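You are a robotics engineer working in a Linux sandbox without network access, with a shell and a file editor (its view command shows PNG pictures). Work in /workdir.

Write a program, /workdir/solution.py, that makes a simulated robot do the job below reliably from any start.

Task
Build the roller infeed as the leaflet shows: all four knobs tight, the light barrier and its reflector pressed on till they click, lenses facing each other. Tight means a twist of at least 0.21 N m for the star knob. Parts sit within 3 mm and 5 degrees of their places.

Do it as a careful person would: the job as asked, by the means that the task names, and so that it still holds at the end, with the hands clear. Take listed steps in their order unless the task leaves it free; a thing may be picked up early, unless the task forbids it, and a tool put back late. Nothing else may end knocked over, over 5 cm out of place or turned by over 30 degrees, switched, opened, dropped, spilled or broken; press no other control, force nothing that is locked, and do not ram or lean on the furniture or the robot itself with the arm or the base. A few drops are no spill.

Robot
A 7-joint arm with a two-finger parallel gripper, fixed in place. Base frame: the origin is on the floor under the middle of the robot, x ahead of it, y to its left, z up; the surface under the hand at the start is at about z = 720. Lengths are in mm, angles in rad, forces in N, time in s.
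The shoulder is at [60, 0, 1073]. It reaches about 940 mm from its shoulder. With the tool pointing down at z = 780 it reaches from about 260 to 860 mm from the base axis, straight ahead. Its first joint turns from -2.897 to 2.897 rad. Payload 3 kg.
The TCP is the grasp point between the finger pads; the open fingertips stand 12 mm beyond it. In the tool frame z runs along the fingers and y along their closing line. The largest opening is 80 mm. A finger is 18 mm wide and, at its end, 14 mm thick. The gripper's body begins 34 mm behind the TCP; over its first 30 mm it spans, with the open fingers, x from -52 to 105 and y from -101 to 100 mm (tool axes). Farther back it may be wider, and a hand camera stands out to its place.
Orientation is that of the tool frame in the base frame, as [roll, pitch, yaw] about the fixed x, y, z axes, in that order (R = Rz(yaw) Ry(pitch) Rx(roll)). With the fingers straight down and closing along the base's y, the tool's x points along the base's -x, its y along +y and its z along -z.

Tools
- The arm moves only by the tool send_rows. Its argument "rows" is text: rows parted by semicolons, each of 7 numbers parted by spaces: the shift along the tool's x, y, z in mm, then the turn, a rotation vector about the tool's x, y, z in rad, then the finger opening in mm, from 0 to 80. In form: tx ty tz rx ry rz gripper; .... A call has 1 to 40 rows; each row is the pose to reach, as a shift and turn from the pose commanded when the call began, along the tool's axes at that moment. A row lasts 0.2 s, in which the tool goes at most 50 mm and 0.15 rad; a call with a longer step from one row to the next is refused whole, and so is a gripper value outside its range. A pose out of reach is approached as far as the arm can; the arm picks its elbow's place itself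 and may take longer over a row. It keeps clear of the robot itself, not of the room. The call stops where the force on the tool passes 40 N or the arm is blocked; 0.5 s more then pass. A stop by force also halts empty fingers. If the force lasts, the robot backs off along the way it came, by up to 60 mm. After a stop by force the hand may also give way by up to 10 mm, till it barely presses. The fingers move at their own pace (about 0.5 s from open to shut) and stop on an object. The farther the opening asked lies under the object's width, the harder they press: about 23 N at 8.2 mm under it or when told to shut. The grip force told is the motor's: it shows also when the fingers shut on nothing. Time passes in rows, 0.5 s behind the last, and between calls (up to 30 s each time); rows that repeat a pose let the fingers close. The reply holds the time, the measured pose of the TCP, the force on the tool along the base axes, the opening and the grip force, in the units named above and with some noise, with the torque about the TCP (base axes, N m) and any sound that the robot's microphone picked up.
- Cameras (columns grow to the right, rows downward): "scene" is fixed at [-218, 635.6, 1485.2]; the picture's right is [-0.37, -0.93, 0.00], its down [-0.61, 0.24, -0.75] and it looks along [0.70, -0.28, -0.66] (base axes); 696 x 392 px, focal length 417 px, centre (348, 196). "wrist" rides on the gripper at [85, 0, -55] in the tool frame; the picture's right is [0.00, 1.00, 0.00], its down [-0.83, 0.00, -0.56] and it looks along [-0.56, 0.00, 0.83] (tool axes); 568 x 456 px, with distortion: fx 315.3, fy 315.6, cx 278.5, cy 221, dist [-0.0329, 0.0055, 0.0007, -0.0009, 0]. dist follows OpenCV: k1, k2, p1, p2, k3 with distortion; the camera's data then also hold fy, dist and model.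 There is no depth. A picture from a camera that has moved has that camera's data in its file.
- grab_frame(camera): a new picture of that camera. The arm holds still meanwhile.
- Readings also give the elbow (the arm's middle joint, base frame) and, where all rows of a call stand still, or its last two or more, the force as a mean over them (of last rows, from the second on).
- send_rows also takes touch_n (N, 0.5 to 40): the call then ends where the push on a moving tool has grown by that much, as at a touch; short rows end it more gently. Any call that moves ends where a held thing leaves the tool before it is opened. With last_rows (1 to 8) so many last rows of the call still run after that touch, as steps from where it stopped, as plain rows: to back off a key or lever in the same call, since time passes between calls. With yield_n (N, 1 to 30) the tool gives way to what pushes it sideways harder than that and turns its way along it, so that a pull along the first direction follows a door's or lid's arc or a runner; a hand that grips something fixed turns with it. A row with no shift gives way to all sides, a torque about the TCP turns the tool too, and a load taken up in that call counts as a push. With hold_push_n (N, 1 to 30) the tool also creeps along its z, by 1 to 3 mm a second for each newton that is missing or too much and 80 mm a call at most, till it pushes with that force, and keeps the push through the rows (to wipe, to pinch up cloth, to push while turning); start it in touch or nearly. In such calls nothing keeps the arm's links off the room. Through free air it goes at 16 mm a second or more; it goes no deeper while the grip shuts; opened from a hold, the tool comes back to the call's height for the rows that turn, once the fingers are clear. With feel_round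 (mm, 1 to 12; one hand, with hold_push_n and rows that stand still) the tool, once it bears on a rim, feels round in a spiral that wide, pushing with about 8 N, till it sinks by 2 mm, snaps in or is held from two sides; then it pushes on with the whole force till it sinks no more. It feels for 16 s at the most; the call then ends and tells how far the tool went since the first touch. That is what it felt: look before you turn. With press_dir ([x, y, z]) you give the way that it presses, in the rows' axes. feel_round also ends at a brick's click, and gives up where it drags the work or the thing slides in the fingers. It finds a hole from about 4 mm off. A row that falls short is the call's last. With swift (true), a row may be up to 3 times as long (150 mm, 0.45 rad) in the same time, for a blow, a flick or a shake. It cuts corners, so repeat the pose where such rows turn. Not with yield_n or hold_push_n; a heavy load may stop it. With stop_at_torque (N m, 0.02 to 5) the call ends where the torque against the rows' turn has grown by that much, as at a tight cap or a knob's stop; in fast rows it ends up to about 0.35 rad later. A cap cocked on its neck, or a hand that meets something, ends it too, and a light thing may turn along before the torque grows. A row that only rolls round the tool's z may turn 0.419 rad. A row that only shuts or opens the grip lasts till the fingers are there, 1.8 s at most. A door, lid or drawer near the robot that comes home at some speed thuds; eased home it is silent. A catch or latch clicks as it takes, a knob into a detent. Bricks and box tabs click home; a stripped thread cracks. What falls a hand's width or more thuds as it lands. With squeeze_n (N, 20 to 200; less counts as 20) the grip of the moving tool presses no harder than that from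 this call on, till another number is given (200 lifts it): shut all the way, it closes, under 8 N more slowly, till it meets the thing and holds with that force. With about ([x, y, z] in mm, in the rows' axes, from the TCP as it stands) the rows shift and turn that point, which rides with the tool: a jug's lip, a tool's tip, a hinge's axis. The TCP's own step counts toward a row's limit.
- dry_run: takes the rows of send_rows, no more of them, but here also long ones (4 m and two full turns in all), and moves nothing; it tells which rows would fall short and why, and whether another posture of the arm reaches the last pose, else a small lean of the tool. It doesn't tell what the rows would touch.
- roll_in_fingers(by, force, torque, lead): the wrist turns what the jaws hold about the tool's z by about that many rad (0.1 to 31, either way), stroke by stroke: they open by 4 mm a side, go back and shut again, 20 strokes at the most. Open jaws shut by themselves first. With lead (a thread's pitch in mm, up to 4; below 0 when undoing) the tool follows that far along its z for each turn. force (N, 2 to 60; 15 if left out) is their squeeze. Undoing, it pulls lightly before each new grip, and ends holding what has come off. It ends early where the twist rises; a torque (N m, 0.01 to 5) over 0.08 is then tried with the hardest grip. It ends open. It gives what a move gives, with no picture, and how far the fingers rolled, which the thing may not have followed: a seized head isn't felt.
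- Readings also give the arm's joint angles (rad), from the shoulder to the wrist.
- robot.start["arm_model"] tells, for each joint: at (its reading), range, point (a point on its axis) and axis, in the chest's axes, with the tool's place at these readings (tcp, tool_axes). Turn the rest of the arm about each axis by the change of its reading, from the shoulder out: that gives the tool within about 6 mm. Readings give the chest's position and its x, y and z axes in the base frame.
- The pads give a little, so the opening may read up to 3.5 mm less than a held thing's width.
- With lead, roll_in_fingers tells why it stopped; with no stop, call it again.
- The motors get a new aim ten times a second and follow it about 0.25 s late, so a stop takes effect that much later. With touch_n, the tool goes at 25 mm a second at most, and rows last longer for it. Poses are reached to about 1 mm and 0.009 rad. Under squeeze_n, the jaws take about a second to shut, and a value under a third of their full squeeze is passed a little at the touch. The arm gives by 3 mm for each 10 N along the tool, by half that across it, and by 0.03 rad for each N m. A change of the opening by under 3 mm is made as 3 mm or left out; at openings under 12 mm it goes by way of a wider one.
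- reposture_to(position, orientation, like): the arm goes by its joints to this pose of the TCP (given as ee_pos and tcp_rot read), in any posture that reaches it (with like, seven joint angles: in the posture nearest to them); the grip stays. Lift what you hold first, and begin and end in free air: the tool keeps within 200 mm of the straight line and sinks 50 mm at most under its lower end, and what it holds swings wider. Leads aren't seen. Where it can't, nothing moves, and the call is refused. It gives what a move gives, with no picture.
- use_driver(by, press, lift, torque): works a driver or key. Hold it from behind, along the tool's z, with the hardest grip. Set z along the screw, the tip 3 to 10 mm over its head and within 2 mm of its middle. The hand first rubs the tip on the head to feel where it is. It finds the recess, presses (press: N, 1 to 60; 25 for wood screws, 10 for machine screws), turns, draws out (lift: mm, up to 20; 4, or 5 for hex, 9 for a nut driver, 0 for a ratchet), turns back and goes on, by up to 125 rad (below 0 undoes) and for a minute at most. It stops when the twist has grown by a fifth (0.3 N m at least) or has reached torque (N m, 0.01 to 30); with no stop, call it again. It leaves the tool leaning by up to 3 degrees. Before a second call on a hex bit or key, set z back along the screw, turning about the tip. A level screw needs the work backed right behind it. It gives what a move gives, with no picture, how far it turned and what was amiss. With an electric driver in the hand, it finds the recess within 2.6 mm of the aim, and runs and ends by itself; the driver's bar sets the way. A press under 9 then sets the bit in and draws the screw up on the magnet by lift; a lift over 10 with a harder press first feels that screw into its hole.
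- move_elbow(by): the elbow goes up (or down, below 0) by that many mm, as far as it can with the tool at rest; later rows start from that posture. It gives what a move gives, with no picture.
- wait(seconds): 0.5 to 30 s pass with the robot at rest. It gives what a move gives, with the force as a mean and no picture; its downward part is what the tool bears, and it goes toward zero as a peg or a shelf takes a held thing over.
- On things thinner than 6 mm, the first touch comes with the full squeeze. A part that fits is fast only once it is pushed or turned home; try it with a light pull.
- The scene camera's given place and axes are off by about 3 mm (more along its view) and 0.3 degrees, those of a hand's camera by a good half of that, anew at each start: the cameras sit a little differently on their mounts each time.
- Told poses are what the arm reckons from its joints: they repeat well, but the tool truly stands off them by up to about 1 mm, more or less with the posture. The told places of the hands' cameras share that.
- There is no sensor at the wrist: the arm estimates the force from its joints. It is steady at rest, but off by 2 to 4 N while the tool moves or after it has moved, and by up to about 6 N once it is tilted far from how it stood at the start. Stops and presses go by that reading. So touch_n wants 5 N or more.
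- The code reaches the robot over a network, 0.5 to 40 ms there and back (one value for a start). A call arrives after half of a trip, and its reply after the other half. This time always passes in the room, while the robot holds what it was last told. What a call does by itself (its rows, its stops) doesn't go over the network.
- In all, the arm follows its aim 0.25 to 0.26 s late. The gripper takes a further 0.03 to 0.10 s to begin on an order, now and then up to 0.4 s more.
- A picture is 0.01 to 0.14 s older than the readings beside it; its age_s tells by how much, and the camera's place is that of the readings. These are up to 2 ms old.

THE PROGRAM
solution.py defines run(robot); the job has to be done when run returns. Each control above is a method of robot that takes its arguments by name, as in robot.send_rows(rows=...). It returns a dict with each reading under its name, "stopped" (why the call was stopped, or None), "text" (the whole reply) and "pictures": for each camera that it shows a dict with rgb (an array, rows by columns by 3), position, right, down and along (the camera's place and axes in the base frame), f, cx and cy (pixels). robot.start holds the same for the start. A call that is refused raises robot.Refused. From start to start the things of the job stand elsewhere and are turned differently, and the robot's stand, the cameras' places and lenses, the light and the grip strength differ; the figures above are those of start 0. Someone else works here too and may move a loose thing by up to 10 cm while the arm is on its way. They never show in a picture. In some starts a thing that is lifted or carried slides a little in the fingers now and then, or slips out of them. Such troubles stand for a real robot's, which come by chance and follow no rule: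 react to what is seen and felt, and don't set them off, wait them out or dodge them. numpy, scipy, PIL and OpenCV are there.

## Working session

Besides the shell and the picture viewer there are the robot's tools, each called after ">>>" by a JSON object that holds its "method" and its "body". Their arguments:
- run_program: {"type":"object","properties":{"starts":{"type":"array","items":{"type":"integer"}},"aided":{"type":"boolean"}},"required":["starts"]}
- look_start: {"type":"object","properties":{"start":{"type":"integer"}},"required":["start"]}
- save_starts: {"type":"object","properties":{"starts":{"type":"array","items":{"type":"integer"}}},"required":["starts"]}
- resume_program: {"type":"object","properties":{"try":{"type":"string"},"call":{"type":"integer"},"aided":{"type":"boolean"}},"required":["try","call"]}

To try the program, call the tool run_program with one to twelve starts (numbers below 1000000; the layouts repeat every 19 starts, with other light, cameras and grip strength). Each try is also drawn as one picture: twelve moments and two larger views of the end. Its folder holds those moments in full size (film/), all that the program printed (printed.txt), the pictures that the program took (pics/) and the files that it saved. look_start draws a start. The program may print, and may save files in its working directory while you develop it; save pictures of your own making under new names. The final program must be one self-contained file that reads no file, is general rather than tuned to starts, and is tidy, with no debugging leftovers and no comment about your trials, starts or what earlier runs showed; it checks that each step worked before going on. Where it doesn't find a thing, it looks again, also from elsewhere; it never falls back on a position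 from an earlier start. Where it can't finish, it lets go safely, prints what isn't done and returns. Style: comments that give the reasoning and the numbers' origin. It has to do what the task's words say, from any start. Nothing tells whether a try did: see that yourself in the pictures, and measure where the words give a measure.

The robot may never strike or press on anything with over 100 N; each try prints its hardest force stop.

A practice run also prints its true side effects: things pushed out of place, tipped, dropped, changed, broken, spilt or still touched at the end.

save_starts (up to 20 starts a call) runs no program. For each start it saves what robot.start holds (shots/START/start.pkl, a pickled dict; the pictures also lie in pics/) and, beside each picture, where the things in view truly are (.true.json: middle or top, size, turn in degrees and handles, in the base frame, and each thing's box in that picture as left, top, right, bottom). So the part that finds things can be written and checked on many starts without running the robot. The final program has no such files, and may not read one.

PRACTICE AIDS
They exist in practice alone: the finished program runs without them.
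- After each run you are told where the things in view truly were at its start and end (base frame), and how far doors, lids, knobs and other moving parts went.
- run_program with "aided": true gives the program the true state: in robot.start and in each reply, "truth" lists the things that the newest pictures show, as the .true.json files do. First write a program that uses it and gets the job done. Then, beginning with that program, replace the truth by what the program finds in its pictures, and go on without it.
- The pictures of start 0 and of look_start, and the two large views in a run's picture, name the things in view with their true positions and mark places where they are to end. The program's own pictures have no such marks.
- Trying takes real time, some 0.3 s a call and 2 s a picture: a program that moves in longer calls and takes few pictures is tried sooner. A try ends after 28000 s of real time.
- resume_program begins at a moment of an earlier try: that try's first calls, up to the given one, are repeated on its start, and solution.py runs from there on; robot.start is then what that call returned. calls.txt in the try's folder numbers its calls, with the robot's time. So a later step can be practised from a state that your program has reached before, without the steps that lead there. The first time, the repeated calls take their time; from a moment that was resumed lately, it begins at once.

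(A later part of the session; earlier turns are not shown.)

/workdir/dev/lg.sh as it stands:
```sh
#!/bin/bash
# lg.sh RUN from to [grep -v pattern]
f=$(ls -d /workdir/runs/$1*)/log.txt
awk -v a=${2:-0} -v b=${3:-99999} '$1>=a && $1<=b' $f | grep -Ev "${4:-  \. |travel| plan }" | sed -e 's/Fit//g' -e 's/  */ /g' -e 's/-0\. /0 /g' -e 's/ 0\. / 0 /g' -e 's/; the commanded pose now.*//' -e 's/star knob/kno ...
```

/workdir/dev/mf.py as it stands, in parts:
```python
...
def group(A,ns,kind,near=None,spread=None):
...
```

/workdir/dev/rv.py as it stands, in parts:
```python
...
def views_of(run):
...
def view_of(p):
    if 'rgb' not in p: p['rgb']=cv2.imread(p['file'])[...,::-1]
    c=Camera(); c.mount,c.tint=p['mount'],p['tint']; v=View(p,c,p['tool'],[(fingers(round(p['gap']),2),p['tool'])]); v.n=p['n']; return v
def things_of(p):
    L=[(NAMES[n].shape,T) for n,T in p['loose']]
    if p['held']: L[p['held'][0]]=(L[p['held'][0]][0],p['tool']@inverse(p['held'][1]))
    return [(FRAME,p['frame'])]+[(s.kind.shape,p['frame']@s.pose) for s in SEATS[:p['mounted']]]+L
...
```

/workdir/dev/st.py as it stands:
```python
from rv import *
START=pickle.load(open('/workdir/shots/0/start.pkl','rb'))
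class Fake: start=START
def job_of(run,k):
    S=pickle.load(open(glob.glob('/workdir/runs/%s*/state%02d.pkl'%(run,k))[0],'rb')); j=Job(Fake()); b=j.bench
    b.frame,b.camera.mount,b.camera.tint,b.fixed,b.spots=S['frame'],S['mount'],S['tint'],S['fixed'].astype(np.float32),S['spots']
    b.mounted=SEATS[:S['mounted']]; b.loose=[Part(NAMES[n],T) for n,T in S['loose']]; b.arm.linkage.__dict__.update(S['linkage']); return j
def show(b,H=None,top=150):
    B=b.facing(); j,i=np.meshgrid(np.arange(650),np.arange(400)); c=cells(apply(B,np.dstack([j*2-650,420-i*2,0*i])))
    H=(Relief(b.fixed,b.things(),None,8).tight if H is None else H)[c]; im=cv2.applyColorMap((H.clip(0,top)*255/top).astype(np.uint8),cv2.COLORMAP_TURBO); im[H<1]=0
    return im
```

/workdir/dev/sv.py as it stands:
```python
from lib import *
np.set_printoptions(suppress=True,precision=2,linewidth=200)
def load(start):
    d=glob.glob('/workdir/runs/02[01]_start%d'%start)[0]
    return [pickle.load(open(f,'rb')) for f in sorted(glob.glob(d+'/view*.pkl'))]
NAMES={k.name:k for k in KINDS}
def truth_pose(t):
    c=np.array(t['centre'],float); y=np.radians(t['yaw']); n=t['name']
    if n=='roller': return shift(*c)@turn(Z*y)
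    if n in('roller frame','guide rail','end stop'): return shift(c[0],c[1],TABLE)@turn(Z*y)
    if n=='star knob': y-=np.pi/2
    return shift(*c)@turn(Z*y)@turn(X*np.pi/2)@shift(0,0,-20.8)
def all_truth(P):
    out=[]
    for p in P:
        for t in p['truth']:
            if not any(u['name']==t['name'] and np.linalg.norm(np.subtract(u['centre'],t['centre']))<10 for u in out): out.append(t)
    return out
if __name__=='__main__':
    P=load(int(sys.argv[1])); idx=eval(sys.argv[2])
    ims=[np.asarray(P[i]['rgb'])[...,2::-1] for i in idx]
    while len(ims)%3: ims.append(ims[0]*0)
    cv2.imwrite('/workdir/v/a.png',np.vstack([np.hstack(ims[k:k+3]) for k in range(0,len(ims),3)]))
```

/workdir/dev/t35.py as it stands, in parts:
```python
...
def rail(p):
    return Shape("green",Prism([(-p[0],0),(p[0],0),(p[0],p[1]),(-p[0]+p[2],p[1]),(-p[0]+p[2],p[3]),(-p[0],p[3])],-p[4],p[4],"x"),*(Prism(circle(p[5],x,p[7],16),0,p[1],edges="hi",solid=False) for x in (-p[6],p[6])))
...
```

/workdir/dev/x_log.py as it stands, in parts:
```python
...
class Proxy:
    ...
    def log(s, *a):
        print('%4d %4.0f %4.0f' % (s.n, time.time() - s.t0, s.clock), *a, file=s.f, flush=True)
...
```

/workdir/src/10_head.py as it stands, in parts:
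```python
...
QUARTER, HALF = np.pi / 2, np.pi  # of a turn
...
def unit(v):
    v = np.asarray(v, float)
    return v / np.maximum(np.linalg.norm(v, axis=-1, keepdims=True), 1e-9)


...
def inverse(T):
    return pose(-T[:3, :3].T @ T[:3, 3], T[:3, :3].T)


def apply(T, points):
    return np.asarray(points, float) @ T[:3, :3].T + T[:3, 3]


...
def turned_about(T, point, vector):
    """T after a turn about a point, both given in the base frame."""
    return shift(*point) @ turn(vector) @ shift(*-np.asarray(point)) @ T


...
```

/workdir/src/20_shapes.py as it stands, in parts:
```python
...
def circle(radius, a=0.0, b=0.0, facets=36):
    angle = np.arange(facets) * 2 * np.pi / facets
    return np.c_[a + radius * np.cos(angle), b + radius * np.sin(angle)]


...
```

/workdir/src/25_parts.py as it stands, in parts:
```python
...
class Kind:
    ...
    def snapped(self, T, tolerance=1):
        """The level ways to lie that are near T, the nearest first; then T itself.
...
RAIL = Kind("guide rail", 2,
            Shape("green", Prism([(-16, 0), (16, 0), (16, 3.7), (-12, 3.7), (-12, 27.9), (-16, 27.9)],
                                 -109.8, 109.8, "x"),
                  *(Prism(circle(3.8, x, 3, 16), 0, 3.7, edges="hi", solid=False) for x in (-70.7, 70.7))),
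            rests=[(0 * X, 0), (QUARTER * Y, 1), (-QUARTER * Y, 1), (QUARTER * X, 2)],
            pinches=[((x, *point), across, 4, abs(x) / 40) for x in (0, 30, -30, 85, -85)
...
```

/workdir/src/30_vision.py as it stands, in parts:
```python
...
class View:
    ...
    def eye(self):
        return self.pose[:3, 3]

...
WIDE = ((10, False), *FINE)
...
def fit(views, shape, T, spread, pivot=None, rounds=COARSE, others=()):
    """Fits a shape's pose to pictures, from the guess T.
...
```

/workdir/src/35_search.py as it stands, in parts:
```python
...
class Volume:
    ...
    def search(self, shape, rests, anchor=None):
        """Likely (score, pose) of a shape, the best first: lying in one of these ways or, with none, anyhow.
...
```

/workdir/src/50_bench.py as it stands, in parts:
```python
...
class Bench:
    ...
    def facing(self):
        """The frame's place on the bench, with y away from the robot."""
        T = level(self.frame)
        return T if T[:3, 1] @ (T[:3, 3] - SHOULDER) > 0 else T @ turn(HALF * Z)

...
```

View /workdir/runs/031_start13/film.png

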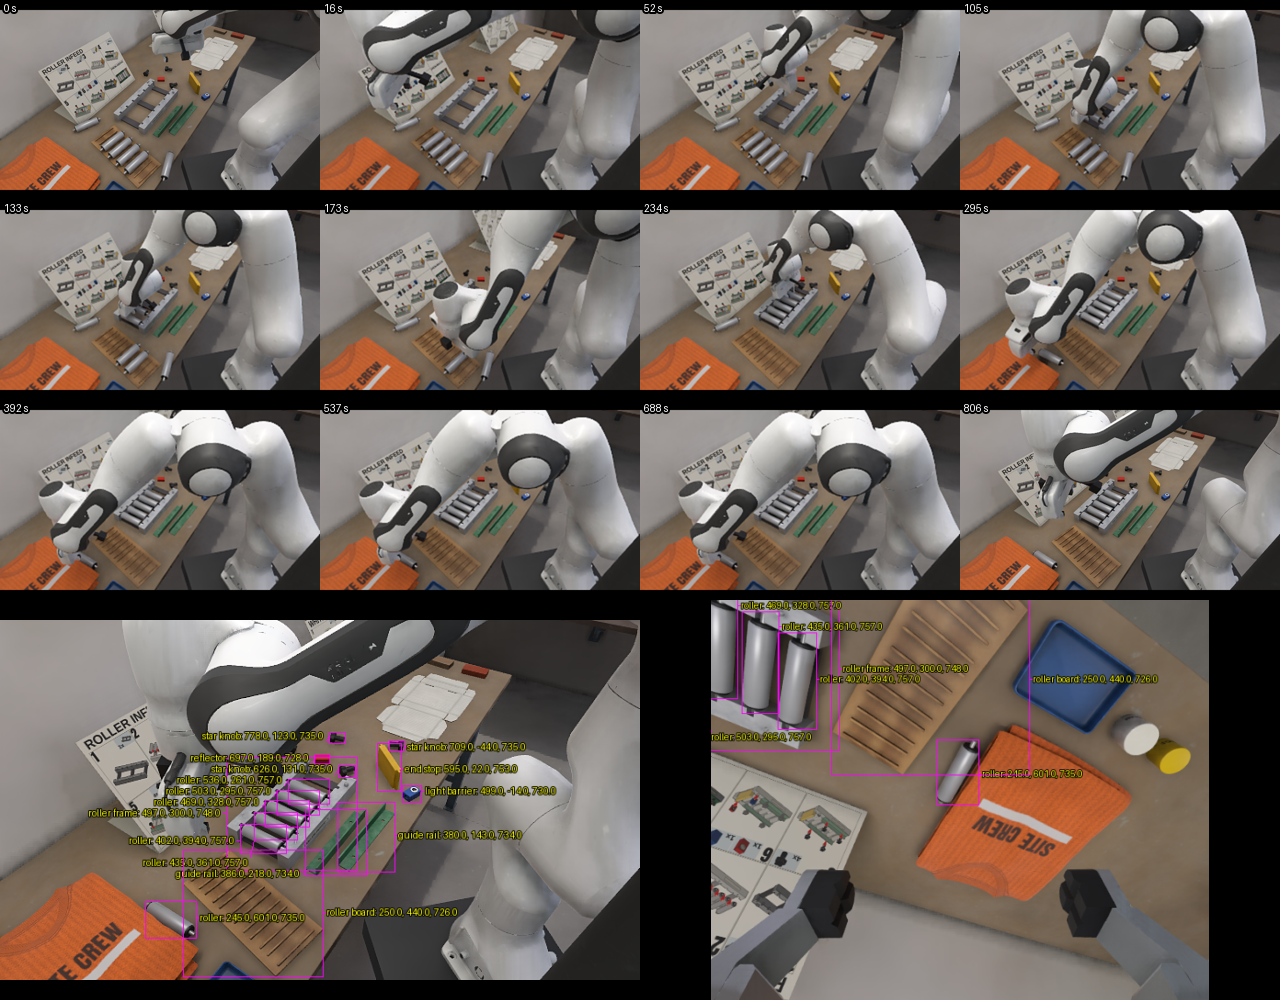

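```bash
cd /workdir/dev && cat > t44.py <<'EOF'
from st import *
ims=[]
for run,k,pts in (('031_start0',11,[(552,87)]),('031_start13',5,[(245,601),(337,531)])):
    j=job_of(run,k); b=j.bench; im=show(b,top=80); B=inverse(b.facing())
    for s in b.spots:
        q=apply(B,[*s,720]); cv2.circle(im,(int((q[0]+650)/2),int((420-q[1])/2)),1,(255,255,255),-1)
    for p in pts:
        q=apply(B,[*p,720]); cv2.circle(im,(int((q[0]+650)/2),int((420-q[1])/2)),4,(255,0,255),-1); print(q)
    ims.append(im)
cv2.imwrite('../v/a.png',np.hstack(ims))
EOF
python t44.py; python rv.py 031_start0 "[427,430]" 1 raw; cp ../v/a.png ../v/b.png; python t44.py >/dev/null; python - <<'EOF'
import cv2,numpy as np
a=cv2.imread('/workdir/v/a.png');b=cv2.imread('/workdir/v/b.png'); b=np.pad(b,((0,0),(0,max(0,a.shape[1]-b.shape[1])),(0,0)))[:,:a.shape[1]]
cv2.imwrite('/workdir/v/a.png',np.vstack([a,b]))
EOF
```

```text
[ 200.94 -232.3     0.  ]
[-390.12   38.53    0.  ]
[-275.42   52.99    0.  ]
```

View /workdir/v/a.png

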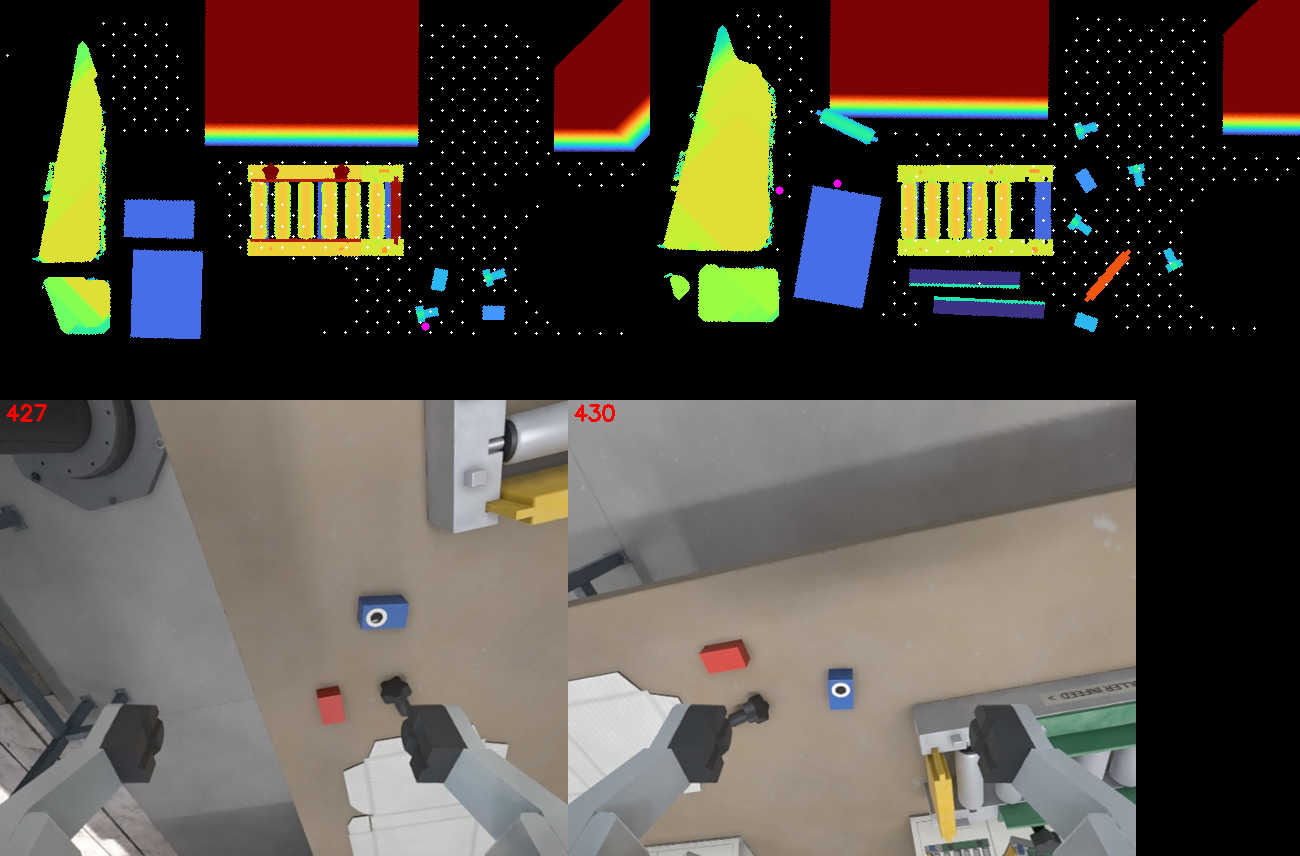

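```bash
cd /workdir && grep "=== FILL" runs/031_start97/log.txt | tail -3; n=$(grep "=== FILL seat7" runs/031_start97/log.txt | awk '{print $1}'); W=215 dev/lg.sh 031_start97 $n $((n+105)) "travel| \. | plan |review" | grep -v "confirm \[\(knob\|light\|refl\)" | head -60
```

```text
 155  299  261 === FILL seat6 end stop
 175  323  294 === FILL seat7 guide rail
 193  342  321 === FILL seat8 guide rail
175 confirm [end stop@[376.4 540.1 764.7] [v175]] -> True [(0.97/235) (0.90/239)]x7 moved [-0.22 -0.52 0 0 0. 0 ] truth off [ 0.4 1.1 -0.3] yaw -47.0 tilt 0
175 === FILL seat7 guide rail
179 confirm [guide rail@[269.9 300.2 733.9] [v179]] -> True [(0.82/402) (0.86/416)]x7 moved [ 0.05 0.26 0 0 0 0 ] truth off [-0.1 1.2 -0.1] yaw 121.0 tilt 0
181 confirm [guide rail@[269.9 300.3 734. ] [v179 v181]] -> True [(0.85/882) (0.88/334)]x7 moved [ 0.1 -0.02 0 0. 0 0 ] truth off [-0.1 1.3 0 ] yaw 121.0 tilt 0
184 lift [20 Move(hold [ 0 -14. 20. 0 3.14 0 ] w4 take 20 leave 20 goal [443.79 357.89 766.29 0 0. 2.32] lean 0 SEAT)] -> True 
186 see_hold [v186]  [(0.72/271) (0.70/270)]x2 slid [-0.13 -0.22 -0.24 0 0 0 ] truth off [-0.3 0.4 -0.4] yaw 133.0 tilt 0
186 frame_in [v186] -> [471.25 435.4 720.34 0 0 2.32] [(0.93/600) (0.93/600)]x1 d [-0.96 1.01 0.2 -2.73 -2.76 -0.79]
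188 see_hold [v188]  [(0.81/272) (0.72/358)]x2 slid [ 0.16 -0.43 0.15 0 0 0. ] truth off [-0.1 0.5 0.1] yaw 133.0 tilt 0
188 frame_in [v188] -> [471.55 435.89 719.92 0.01 0 2.32] [(0.85/535) (0.85/535)]x1 d [-0.8 0.45 -0.22 -0.59 -3.22 0.52]
190 lower [[444.13 356.86 765.9 0.01 0 2.32] 0]  off [ 0.28 -0.3 0.04 0 0. 0 ]
193 confirm [guide rail@[444. 357.5 779.9] [v193]] -> True [(0.79/460) (0.86/331)]x6 moved [ 0.55 -0.31 0 0 0. 0 ] truth off [-1. 1.5 -0.1] yaw 133.0 tilt 0
193 === FILL seat8 guide rail
197 confirm [guide rail@[375.8 344.8 736. ] [v197]] -> True [(0.73/492) (0.66/415)]x7 moved [ 0.05 3.44 -1.46 0.13 0 0 ] truth off [-1.2 -0.2 2. ] yaw -47.0 tilt 0
199 confirm [guide rail@[375.8 344.8 736. ] [v197 v199]] -> False [(0.41/811) (0.52/282)]x7 moved [0. 0 0. 0 0. 0.] truth off [-1.2 -0.2 2. ] yaw -47.0 tilt 0
207 confirm [guide rail@[377.1 345.8 733.6] [v203 v205 v207]] -> True [(0.74/862) (0.63/338)]x7 moved [-0.1 -4.53 1.81 -0.15 0 0 ] truth off [ 0.1 0.8 -0.4] yaw -47.0 tilt 0
207 find_missing [[v203 v205 v207] [[377.12 345.95 720. 0 0. 0 ] [480 480 72]]] -> True missing []; last [('light barrier@[691.9 369.6 729.7]', array([-0., 1., 0.]), 'truth off [-7.1 2.6 -0.3] yaw 69.0 tilt 90')]
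207 search [[377.12 345.95 734.61]]  
210 confirm [guide rail@[377.4 345.3 733.6] [v210]] -> True [(0.74/499) (0.76/505)]x7 moved [-0.58 0.01 -0.05 0 0 0 ] truth off [ 0.4 0.3 -0.4] yaw -47.0 tilt 0
212 confirm [guide rail@[377.3 345.5 734.6] [v210 v212]] -> True [(0.78/819) (0.82/313)]x7 moved [ 0.18 1.14 0.2 0.01 0 0 ] truth off [0.3 0.5 0.6] yaw -47.0 tilt 0
215 lift [20 Move(hold [87.59 17.66 2. -0.27 -2.08 2.08] w4 take 20 leave 20 goal [329.78 300.51 736. 0.76 1.74 1.74] lean 15 stop)] -> True 
217 see_hold [v217]  [(0.45/220) (0.30/200)]x12 slid [ 2.34 -0.36 -8.16 0.05 0.01 0.02] truth off [-0.7 0.1 8.1] yaw -47.0 tilt 1
219 see_hold [v219]  [(0.64/353) (0.83/355)]x3 slid [ 0.78 0.11 -3.22 -0.02 0 0 ] truth off [-0.7 0.1 11.1] yaw -47.0 tilt 4
221 see_hold [v221]  [(0.73/278) (0.60/361)]x2 slid [ 3.51 -0.33 -0.61 0 -0.01 0 ] truth off [ 1.3 -2.3 11.4] yaw -47.0 tilt 1
223 see_hold [v223]  [(0.60/364) (0.62/339)]x12 slid [ 3.33 0.61 -0.85 0.01 -0.01 -0.01] truth off [ 2.7 -4.9 11.9] yaw -47.0 tilt 1
226 lower [[329.78 300.51 736. 0.76 1.74 1.74] 1.50]  off [-0.62 11.08 0.48 0 0 0.01]
227 lift [11 Move(hold [87.59 17.66 2. -0.27 -2.08 2.08] w4 take 20 leave 20 goal [329.78 300.51 736. 0.76 1.74 1.74] lean 15 stop)] -> True 
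229 see_hold [v229]  [(0.61/276) (0.63/295)]x12 slid [-2.66 -0.7 0.45 -0.01 0.01 0 ] truth off [ 3.3 -1. 12.6] yaw -17.0 tilt 2
231 see_hold [v231]  [(0.60/286) (0.61/337)]x12 slid [ 1.26 -0.07 -0.01 0.01 0 0 ] truth off [ 3.8 -1.7 12.6] yaw -17.0 tilt 1
233 see_hold [v233]  [(0.48/362) (0.62/293)]x12 slid [ 4.29 -0.51 6.12 0.05 0 0.01] truth off [ 9.3 -3.4 8.2] yaw -17.0 tilt 0
235 see_hold [v235]  [(0.65/330) (0.46/301)]x12 slid [0.36 0.2 0.2 0.01 0 0. ] truth off [10. -2.5 8.1] yaw -17.0 tilt 2
238 lower [[335.91 296.66 736. 0.31 2.06 2.06] 1.50]  off [ 0.34 7.91 -0.52 0 0. 0 ]
239 lift [11 Move(hold [94.02 3.3 1.3 -0.29 -2.12 2.02] w4 take None leave 20 goal [335.91 296.66 736. 0.31 2.06 2.06] lean 16 stop)] -> True 
245 see_hold [v245]  [(0.77/332) (0.78/325)]x2 slid [-5.63 -0.18 0.94 -0.02 0.01 0 ] truth off [ 4.6 -1.9 6.7] yaw -32.0 tilt 6
247 see_hold [v247]  [(0.77/334) (0.77/330)]x2 slid [-1.64 0.38 -0.04 0 0 0 ] truth off [ 3. -1.7 5.8] yaw -32.0 tilt 5
249 lower [[272.64 358.15 736. 0.54 1.91 1.91] 1.50]  off [ 0.03 5.32 0.11 0 0 0 ]
252 confirm [guide rail@[284.8 367.7 752.8] [v252]] -> True [(0.73/398) (0.65/327)]x7 moved [-5.33 17.09 0.62 0.02 0 0 ] truth off [ 7.8 -5.3 18.8] yaw -32.0 tilt 0
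255 confirm [guide rail@[297.9 360.6 757.7] [v255]] -> True [(0.61/426) (0.78/399)]x6 moved [-14.92 4.62 0.67 -0.02 0 0. ] truth off [ 20.9 -12.4 23.7] yaw -32.0 tilt 0
257 confirm [guide rail@[297.9 360.6 757.7] [v255 v257]] -> False [(0.40/684) (0.51/251)]x7 moved [0. 0 0. 0 0. 0.] truth off [ 20.9 -12.4 23.7] yaw -32.0 tilt 0
266 confirm [guide rail@[276.1 372.1 736. ] [v261 v263 v266]] -> True [(0.34/832) (0.59/335)]x7 moved [ 24.68 -21.68 -1.63 0 0 0 ] truth off [-0.9 -0.9 2. ] yaw -32.0 tilt 0
266 find_missing [[v261 v263 v266] [[284.81 367.74 720. 0 0. 0 ] [480 480 72]]] -> True missing []; last [('light barrier@[691.9 369.6 729.7]', array([-0., 1., 0.]), 'truth off [-7.1 2.6 -0.3] yaw 69.0 tilt 90')]
266 search [[284.81 367.74 752.78]]  
268 confirm [guide rail@[280.4 370.8 739.6] [v268]] -> True [(0.79/492) (0.79/492)]x7 moved [-4.39 2.05 1.22 -0.11 0 0. ] truth off [ 3.4 -2.2 5.6] yaw -32.0 tilt 0
270 confirm [guide rail@[280.4 370.8 739.6] [v268 v270]] -> False [(0.77/920) (0.45/287)]x7 moved [0. 0 0. 0 0. 0.] truth off [ 3.4 -2.2 5.6] yaw -32.0 tilt 0
279 confirm [guide rail@[276.9 373.3 733.9] [v275 v277 v279]] -> True [(0.73/860) (0.67/338)]x7 moved [ 4.26 -6.17 -0.27 -0.04 0 0 ] truth off [-0.1 0.3 -0.1] yaw -32.0 tilt 0
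279 find_missing [[v275 v277 v279] [[276.07 372.1 720. 0 0. 0 ] [480 480 72]]] -> True missing []; last [('light barrier@[691.9 369.6 729.7]', array([-0., 1., 0.]), 'truth off [-7.1 2.6 -0.3] yaw 69.0 tilt 90')]
279 search [[276.07 372.1 736. ]]  
```

```bash
cd /workdir && W=180 dev/lg.sh 031_start97 280 380 "travel| \. | plan |review|search|find_miss" | grep -v "confirm \[\(knob\|light\|refl\|roller\)" | head -40; grep "passed its limit" runs/031_start97/log.txt | grep "  \. " | cut -c1-150; cd dev; python rv.py 031_start97 "[197,217,283,368]" 0.85
```

```text
282 confirm [guide rail@[275. 374.2 735.9] [v282]] -> True [(0.67/420) (0.79/491)]x7 moved [2.06 2.23 0.07 0.01 0 0. ] truth off [-2. 1.2 1.9] yaw -32.0 tilt 0
284 confirm [guide rail@[275.3 373.9 735.9] [v282 v284]] -> True [(0.80/941) (0.80/434)]x7 moved [-0.39 0.01 -0.12 0 0 0 ] truth off [-1.7 0.9 1.9] yaw -32.0 tilt 0
287 lift [20 Move(hold [-1. 9.73 2. 1.53 0.41 0.41] w4 take 20 leave 20 goal [266.05 370.35 829.8 0.02 1.57 -0.02] lean 60 stop)] -> True 
290 see_hold [v290]  [(0.67/343) (0.26/341)]x12 slid [-0.85 0.74 -1.18 -0.01 0 0 ] truth off [-0.9 0.7 -0.8] yaw -41.0 tilt 90
292 see_hold [v292]  [(0.65/343) (0.62/354)]x12 slid [-0.4 -0.06 -0.57 0 0 0 ] truth off [-1.8 1.4 -0.3] yaw -46.0 tilt 90
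294 lower [[266.05 370.35 829.8 0.02 1.57 -0.02] 1.50]  off [-0.02 -0.36 0.23 0 0 0 ]
297 confirm [guide rail@[280.3 370.1 829.8] [v297]] -> True [(0.62/424) (0.78/431)]x7 moved [-0.01 0.12 0.29 0 0. 0 ] truth off [-1.7 2.1 -0.2] yaw 52.0 tilt 90
309 confirm [guide rail@[279.2 367.9 829.8] [v309]] -> True [(0.65/398) (0.63/433)]x7 moved [ 0.01 -4.17 -0.9 -0.14 0 0 ] truth off [-2.8 -0.1 -0.2] yaw 147.0 tilt 90
311 confirm [guide rail@[279.2 367.9 829.8] [v309 v311]] -> False [(0.56/877) (0.29/306)]x7 moved [0. 0 0. 0 0. 0.] truth off [-2.8 -1.1 -0.2] yaw 151.0 tilt 90
322 confirm [guide rail@[295.7 371.7 829.8] [v322]] -> True [(0.87/216) (0.77/227)]x7 moved [ 0 1.71 16.82 -0.02 0 0 ] truth off [13.7 2.7 -0.2] yaw 151.0 tilt 90
333 confirm [guide rail@[295.7 371.7 829.8] [v333]] -> False [(0.26/362) (0.26/362)]x7 moved [0. 0 0. 0 0. 0.] truth off [116.7 -8.3 93.8] yaw 174.0 tilt 90
342 confirm [guide rail@[295.7 371.7 829.8] [v342]] -> False [(0.31/379) (0.31/379)]x7 moved [0. 0 0. 0 0. 0.] truth off [116.7 -8.3 93.8] yaw 174.0 tilt 90
351 confirm [guide rail@[295.7 371.7 829.8] [v351]] -> False [(0.13/461) (0.15/443)]x7 moved [0. 0 0. 0 0. 0.] truth off [116.7 -8.3 93.8] yaw 174.0 tilt 90
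361 confirm [guide rail@[295.7 371.7 829.8] [v361]] -> False [(0.20/367) (0.25/450)]x7 moved [0. 0 0. 0 0. 0.] truth off [116.7 -8.3 93.8] yaw 174.0 tilt 90
370 confirm [guide rail@[295.7 371.7 829.8] [v370]] -> False [(0.26/495) (0.26/495)]x7 moved [0. 0 0. 0 0. 0.] truth off [116.7 -8.3 93.8] yaw 174.0 tilt 90
379 confirm [guide rail@[295.7 371.7 829.8] [v379]] -> False [(0.33/357) (0.33/357)]x7 moved [0. 0 0. 0 0. 0.] truth off [116.7 -8.3 93.8] yaw 174.0 tilt 90
 298  464  500   . send 21  [298.4, 371.3, 952.4] F [-0.6, 0.5, 1.8] Tz -0.27 gap 19.9 q3 0.70  stops so far: 1, the hardest at 40 N stopped in row 21
 323  489  555   . send 10  [312.7, 368.4, 935.3] F [-0.4, -0.1, 4.0] Tz -0.05 gap 27.9 q3 0.01  stops so far: 2, the hardest at 40 N stopped in row 8
```

View /workdir/v/a.png

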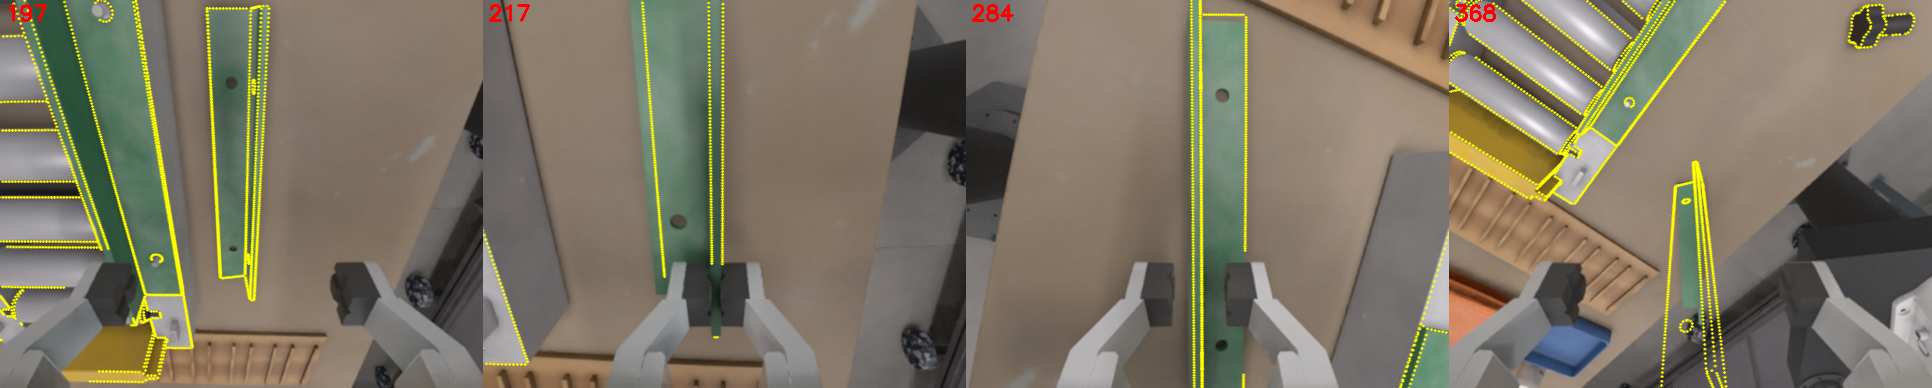

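```bash
cd /workdir/dev && cat > t45.py <<'EOF'
from rv import *
import re
for f in sorted(glob.glob('/workdir/runs/0[23][0-9]_start*/log.txt')):
    kind=''
    for l in open(f):
        if '=== FILL' in l: kind=l.split('seat')[-1].strip()
        m=re.search(r'see_hold.*slid \[([^\]]*)\](.*)',l)
        if m and 'start97' not in f:
            s=np.array(m.group(1).split(),float)
            if np.linalg.norm(s[:3])>2.5 or np.linalg.norm(s[3:])>0.06: print(f.split('/')[-2],l.split()[0],kind,s,m.group(2)[:40])
D=turned_about(np.eye(4),(0,-16,0),HALF*unit(Y+Z))
out=[]
for run in ['031_start97','031_start12','031_start14','031_start96','031_start98','031_start99','030_start15','030_start16','029_start5','029_start8']:
    A=views_of(run); row=[]
    for l in open(glob.glob('/workdir/runs/'+run)[0]+'/log.txt'):
        m=re.search(r'confirm \[guide rail@\[([^\]]*)\] \[([^\]]*)\]',l)
        if m and len(row)<6:
            ns=[int(x[1:]) for x in m.group(2).split()]; mid=np.array(m.group(1).split(),float); p=A[ns[-1]]; th=things_of(p)
            k=min((k for k,(s,T) in enumerate(th) if s is RAIL.shape),key=lambda k:np.linalg.norm(apply(th[k][1],RAIL.shape.middle)-mid)); T=th.pop(k)[1]
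            vs=[view_of(A[n]) for n in ns]
            row.append([round(fit(vs,RAIL.shape,RAIL.snapped(U,3)[0],(8,8,.02,.0003,.0003,.3),rounds=WIDE,others=th).share,2) for U in (T,T@D)])
    print(run,np.array(row).tolist())
EOF
python t45.py
```

```text
026_start19 80 1 roller [-2.5   0.38  0.6  -0.    0.    0.  ]  truth off [0.1 0.7 0. ] yaw -44.0 tilt 
026_start19 131 4 roller [-2.48  0.63  0.73 -0.01  0.01 -0.  ]  truth off [-0.3  0.6 -0.5] yaw -45.0 ti
026_start19 265 9 star knob [-0.25  0.7   0.28 -0.    0.28 -0.  ]  truth off [-1.3  5.9  1.5] yaw -73.0 ti
026_start19 289 9 star knob [-0.25  0.57  0.81 -0.    0.3  -0.  ]  truth off [-2.2  6.3  1.2] yaw -65.0 ti
026_start19 315 9 star knob [ 2.79  0.85 -2.19 -0.01  0.01  0.01]  truth off [-2.8  1.8  1.1] yaw -153.0 t
027_start19 655 13 reflector [-3.57  0.05  2.67 -0.01  0.09  0.  ]  truth off [-0.7  2.3 -2. ] yaw -165.0 t
028_start0 148 5 roller [-1.53  0.08 -0.44 -0.    0.18 -0.01]  truth off [-0.2 -0.2  0.1] yaw -46.0 ti
028_start0 252 9 star knob [ 2.11 -0.36  2.2  -0.   -0.    0.  ]  truth off [-2.3 -0.6 -0.7] yaw 20.0 til
028_start0 427 11 star knob [ 3.32  0.15 -1.96  0.   -0.08 -0.  ]  truth off [-1.  -0.3  0.2] yaw -94.0 ti
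028_start3 543 11 star knob [ 5.56 -0.12 -3.81  0.   -0.16 -0.  ]  truth off [ 0.  -2.3  0.4] yaw -92.0 ti
028_start3 667 12 star knob [ 2.38 -0.22 -2.51 -0.   -0.07  0.  ]  truth off [ 0.6 -1.   0. ] yaw -95.0 ti
029_start4 310 10 star knob [ 2.06 -0.96 -1.73 -0.03 -0.03 -0.02]  truth off [ 2.   0.5 -0.3] yaw 127.0 ti
029_start4 346 10 star knob [ 3.29 -0.17 -2.42 -0.   -0.11  0.01]  truth off [0.5 0.3 0.3] yaw -73.0 tilt 
029_start5 131 4 roller [-0.32  0.26  4.19 -0.   -0.    0.  ]  truth off [ 0.2  0.5 -0.3] yaw -52.0 ti
029_start5 240 9 star knob [ 0.14  0.73 -0.36  0.    0.11 -0.01]  truth off [-0.4  0.6 -1.2] yaw 71.0 til
029_start5 274 9 star knob [ 1.67 -0.33  1.93 -0.   -0.    0.  ]  truth off [-1.8 -0.9 -1.6] yaw 26.0 til
029_start5 590 12 star knob [-1.52 -0.18 10.19 -0.    0.29  0.  ]  truth off [1.9 0.8 0.1] yaw -127.0 tilt
029_start6 217 9 star knob [ 5.72 -0.46 -4.65  0.01 -0.12 -0.  ]  truth off [-0.1 -3.2 -0.2] yaw -91.0 ti
029_start6 420 11 star knob [ 4.29  0.12 -4.86 -0.   -0.1   0.  ]  truth off [ 0.7 -0.4  0.1] yaw -48.0 ti
029_start6 508 12 star knob [ 4.63  0.18 -1.84  0.   -0.03 -0.  ]  truth off [ 3.1  1.8 -1.1] yaw 12.0 til
029_start7 132 4 roller [-0.16  0.18  2.56 -0.   -0.   -0.  ]  truth off [0.6 2.1 0.4] yaw -49.0 tilt 
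029_start7 445 11 star knob [ 3.7  -0.21  1.79  0.   -0.03  0.  ]  truth off [-1.3  2.1  1. ] yaw -52.0 ti
029_start7 515 12 star knob [ 2.11 -0.41 -1.54  0.    0.   -0.01]  truth off [0.8 0.2 0.4] yaw -66.0 tilt 
029_start7 532 12 star knob [ 2.54 -0.09 -1.27  0.   -0.07 -0.  ]  truth off [1.  1.3 0.9] yaw -114.0 tilt
030_start0 131 3 roller [-0.51  0.13 -0.26 -0.    0.07 -0.01]  truth off [-0.2  0.4 -0.1] yaw -43.0 ti
030_start0 165 4 roller [ 2.74  0.4  -1.7  -0.   -0.34 -0.  ]  truth off [-0.2 -0.5  0.9] yaw 44.0 til
030_start12 598 12 star knob [ 0.01 -0.96  0.56 -0.01 -0.08 -0.04]  truth off [ 1.  -0.7 -2.5] yaw -122.0 t
030_start13 170 5 roller [-0.53 -0.02  0.    0.    0.07 -0.  ]  truth off [-0.7  0.3  0.6] yaw 149.0 ti
030_start13 465 11 star knob [ 2.53  0.63 -1.36 -0.    0.02 -0.  ]  truth off [-2.7 -1.6 -0.6] yaw -93.0 ti
030_start13 691 13 reflector [ 1.34  0.95  2.11 -0.    0.    0.  ]  truth off [-1.1 -0.1 -0.5] yaw 48.0 til
030_start14 222 7 guide rail [ 0.24  0.09 -0.87 -0.   -0.08 -0.  ]  truth off [-0.6  0.5 -1. ] yaw -47.0 ti
030_start14 449 11 star knob [ 1.46 -0.17 -1.6   0.   -0.09 -0.  ]  truth off [-0.6  1.2 -1.5] yaw -54.0 ti
030_start14 563 12 star knob [ 6.24 -0.7  -2.22  0.01 -0.03  0.  ]  truth off [ 1.5  2.  -1.9] yaw 37.0 til
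030_start14 657 13 reflector [-2.08 -0.05  1.98  0.   -0.06  0.  ]  truth off [-0.8  0.4 -2.8] yaw -148.0 t
030_start17 148 5 roller [-0.45  0.12 -2.85 -0.   -0.   -0.  ]  truth off [0.4 0.4 0.9] yaw 131.0 tilt 
030_start17 184 7 guide rail [-1.8   0.13 -1.9   0.01  0.01  0.  ]  truth off [-0.8  1.4 -0.4] yaw -49.0 ti
030_start17 721 12 star knob [ 3.01  0.26 -3.15 -0.   -0.08  0.  ]  truth off [-0.3 -1.1  0.1] yaw -94.0 ti
030_start18 305 10 star knob [ 1.85  0.09 -0.02 -0.01 -0.13  0.01]  truth off [-0.6 -0.3 -0.5] yaw -88.0 ti
030_start18 322 10 star knob [-2.9  -0.06  0.63 -0.    0.03  0.  ]  truth off [-1.5 -1.  -0. ] yaw 45.0 til
030_start18 430 11 star knob [ 1.98 -0.04  2.19 -0.   -0.01  0.  ]  truth off [-0.4 -1.9 -0.8] yaw 92.0 til
030_start18 605 13 reflector [-2.41 -0.11  0.79 -0.   -0.01  0.01]  truth off [-0.6 -0.3 -1.7] yaw 170.0 ti
031_start0 491 11 star knob [-3.08  0.24 -1.5  -0.   -0.03  0.  ]  truth off [-0.7  0.  -0.7] yaw 63.0 til
031_start12 217 9 star knob [ 4.53 -0.35 -2.31  0.01 -0.02 -0.  ]  truth off [ 1.1 -2.3 -0.2] yaw -80.0 ti
031_start12 219 9 star knob [-4.29  0.13  3.25 -0.    0.05 -0.  ]  truth off [-0.1  1.3  0. ] yaw -79.0 ti
031_start14 230 9 star knob [ 4.43  0.89 -2.5  -0.   -0.04 -0.  ]  truth off [ 0.5 -2.8 -1.5] yaw -74.0 ti
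031_start96 394 11 star knob [ 1.51 -0.43 -1.   -0.01  0.06 -0.01]  truth off [ 0.3  1.4 -0.2] yaw -161.0 t
031_start98 198 7 guide rail [ 2.98 -0.65  3.49  0.01 -0.    0.  ]  truth off [-3.5  1.8  1.8] yaw -44.0 ti
031_start98 432 11 star knob [-0.42  0.39 -0.14 -0.01  0.06  0.01]  truth off [-1.1  0.1 -0.4] yaw -35.0 ti
031_start98 449 11 star knob [-3.3   0.37  0.62 -0.    0.02  0.  ]  truth off [ 0.9 -1.3 -0.1] yaw 132.0 ti
031_start97 [[0.87, 0.64], [0.83, 0.6], [0.86, 0.57], [0.69, 0.91], [0.57, 0.93], [0.31, 0.94]]
031_start12 [[0.85, 0.67], [0.8, 0.41], [0.85, 0.54], [0.85, 0.63], [0.88, 0.64], [0.92, 0.68]]
031_start14 [[0.84, 0.66], [0.86, 0.58], [0.97, 0.74], [0.83, 0.63], [0.84, 0.67], [0.83, 0.57]]
031_start96 [[0.88, 0.66], [0.83, 0.66], [0.99, 0.75], [0.9, 0.67], [0.91, 0.57], [0.88, 0.63]]
031_start98 [[0.88, 0.68], [0.88, 0.65], [0.89, 0.57], [0.84, 0.62], [0.85, 0.62], [0.89, 0.64]]
031_start99 [[0.86, 0.65], [0.79, 0.55], [0.91, 0.76], [0.88, 0.66], [0.78, 0.67], [0.96, 0.68]]
030_start15 [[0.86, 0.66], [0.8, 0.59], [0.98, 0.73], [0.92, 0.7], [0.88, 0.68], [0.9, 0.67]]
030_start16 [[0.89, 0.67], [0.87, 0.55], [0.96, 0.7], [0.92, 0.69], [0.91, 0.71], [0.75, 0.65]]
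029_start5 [[0.9, 0.65], [0.91, 0.63], [0.97, 0.71], [0.84, 0.63], [0.48, 0.37], [0.01, 0.0]]
029_start8 [[0.89, 0.69], [0.85, 0.59], [0.99, 0.81], [0.85, 0.63], [0.82, 0.68], [0.92, 0.65]]
```

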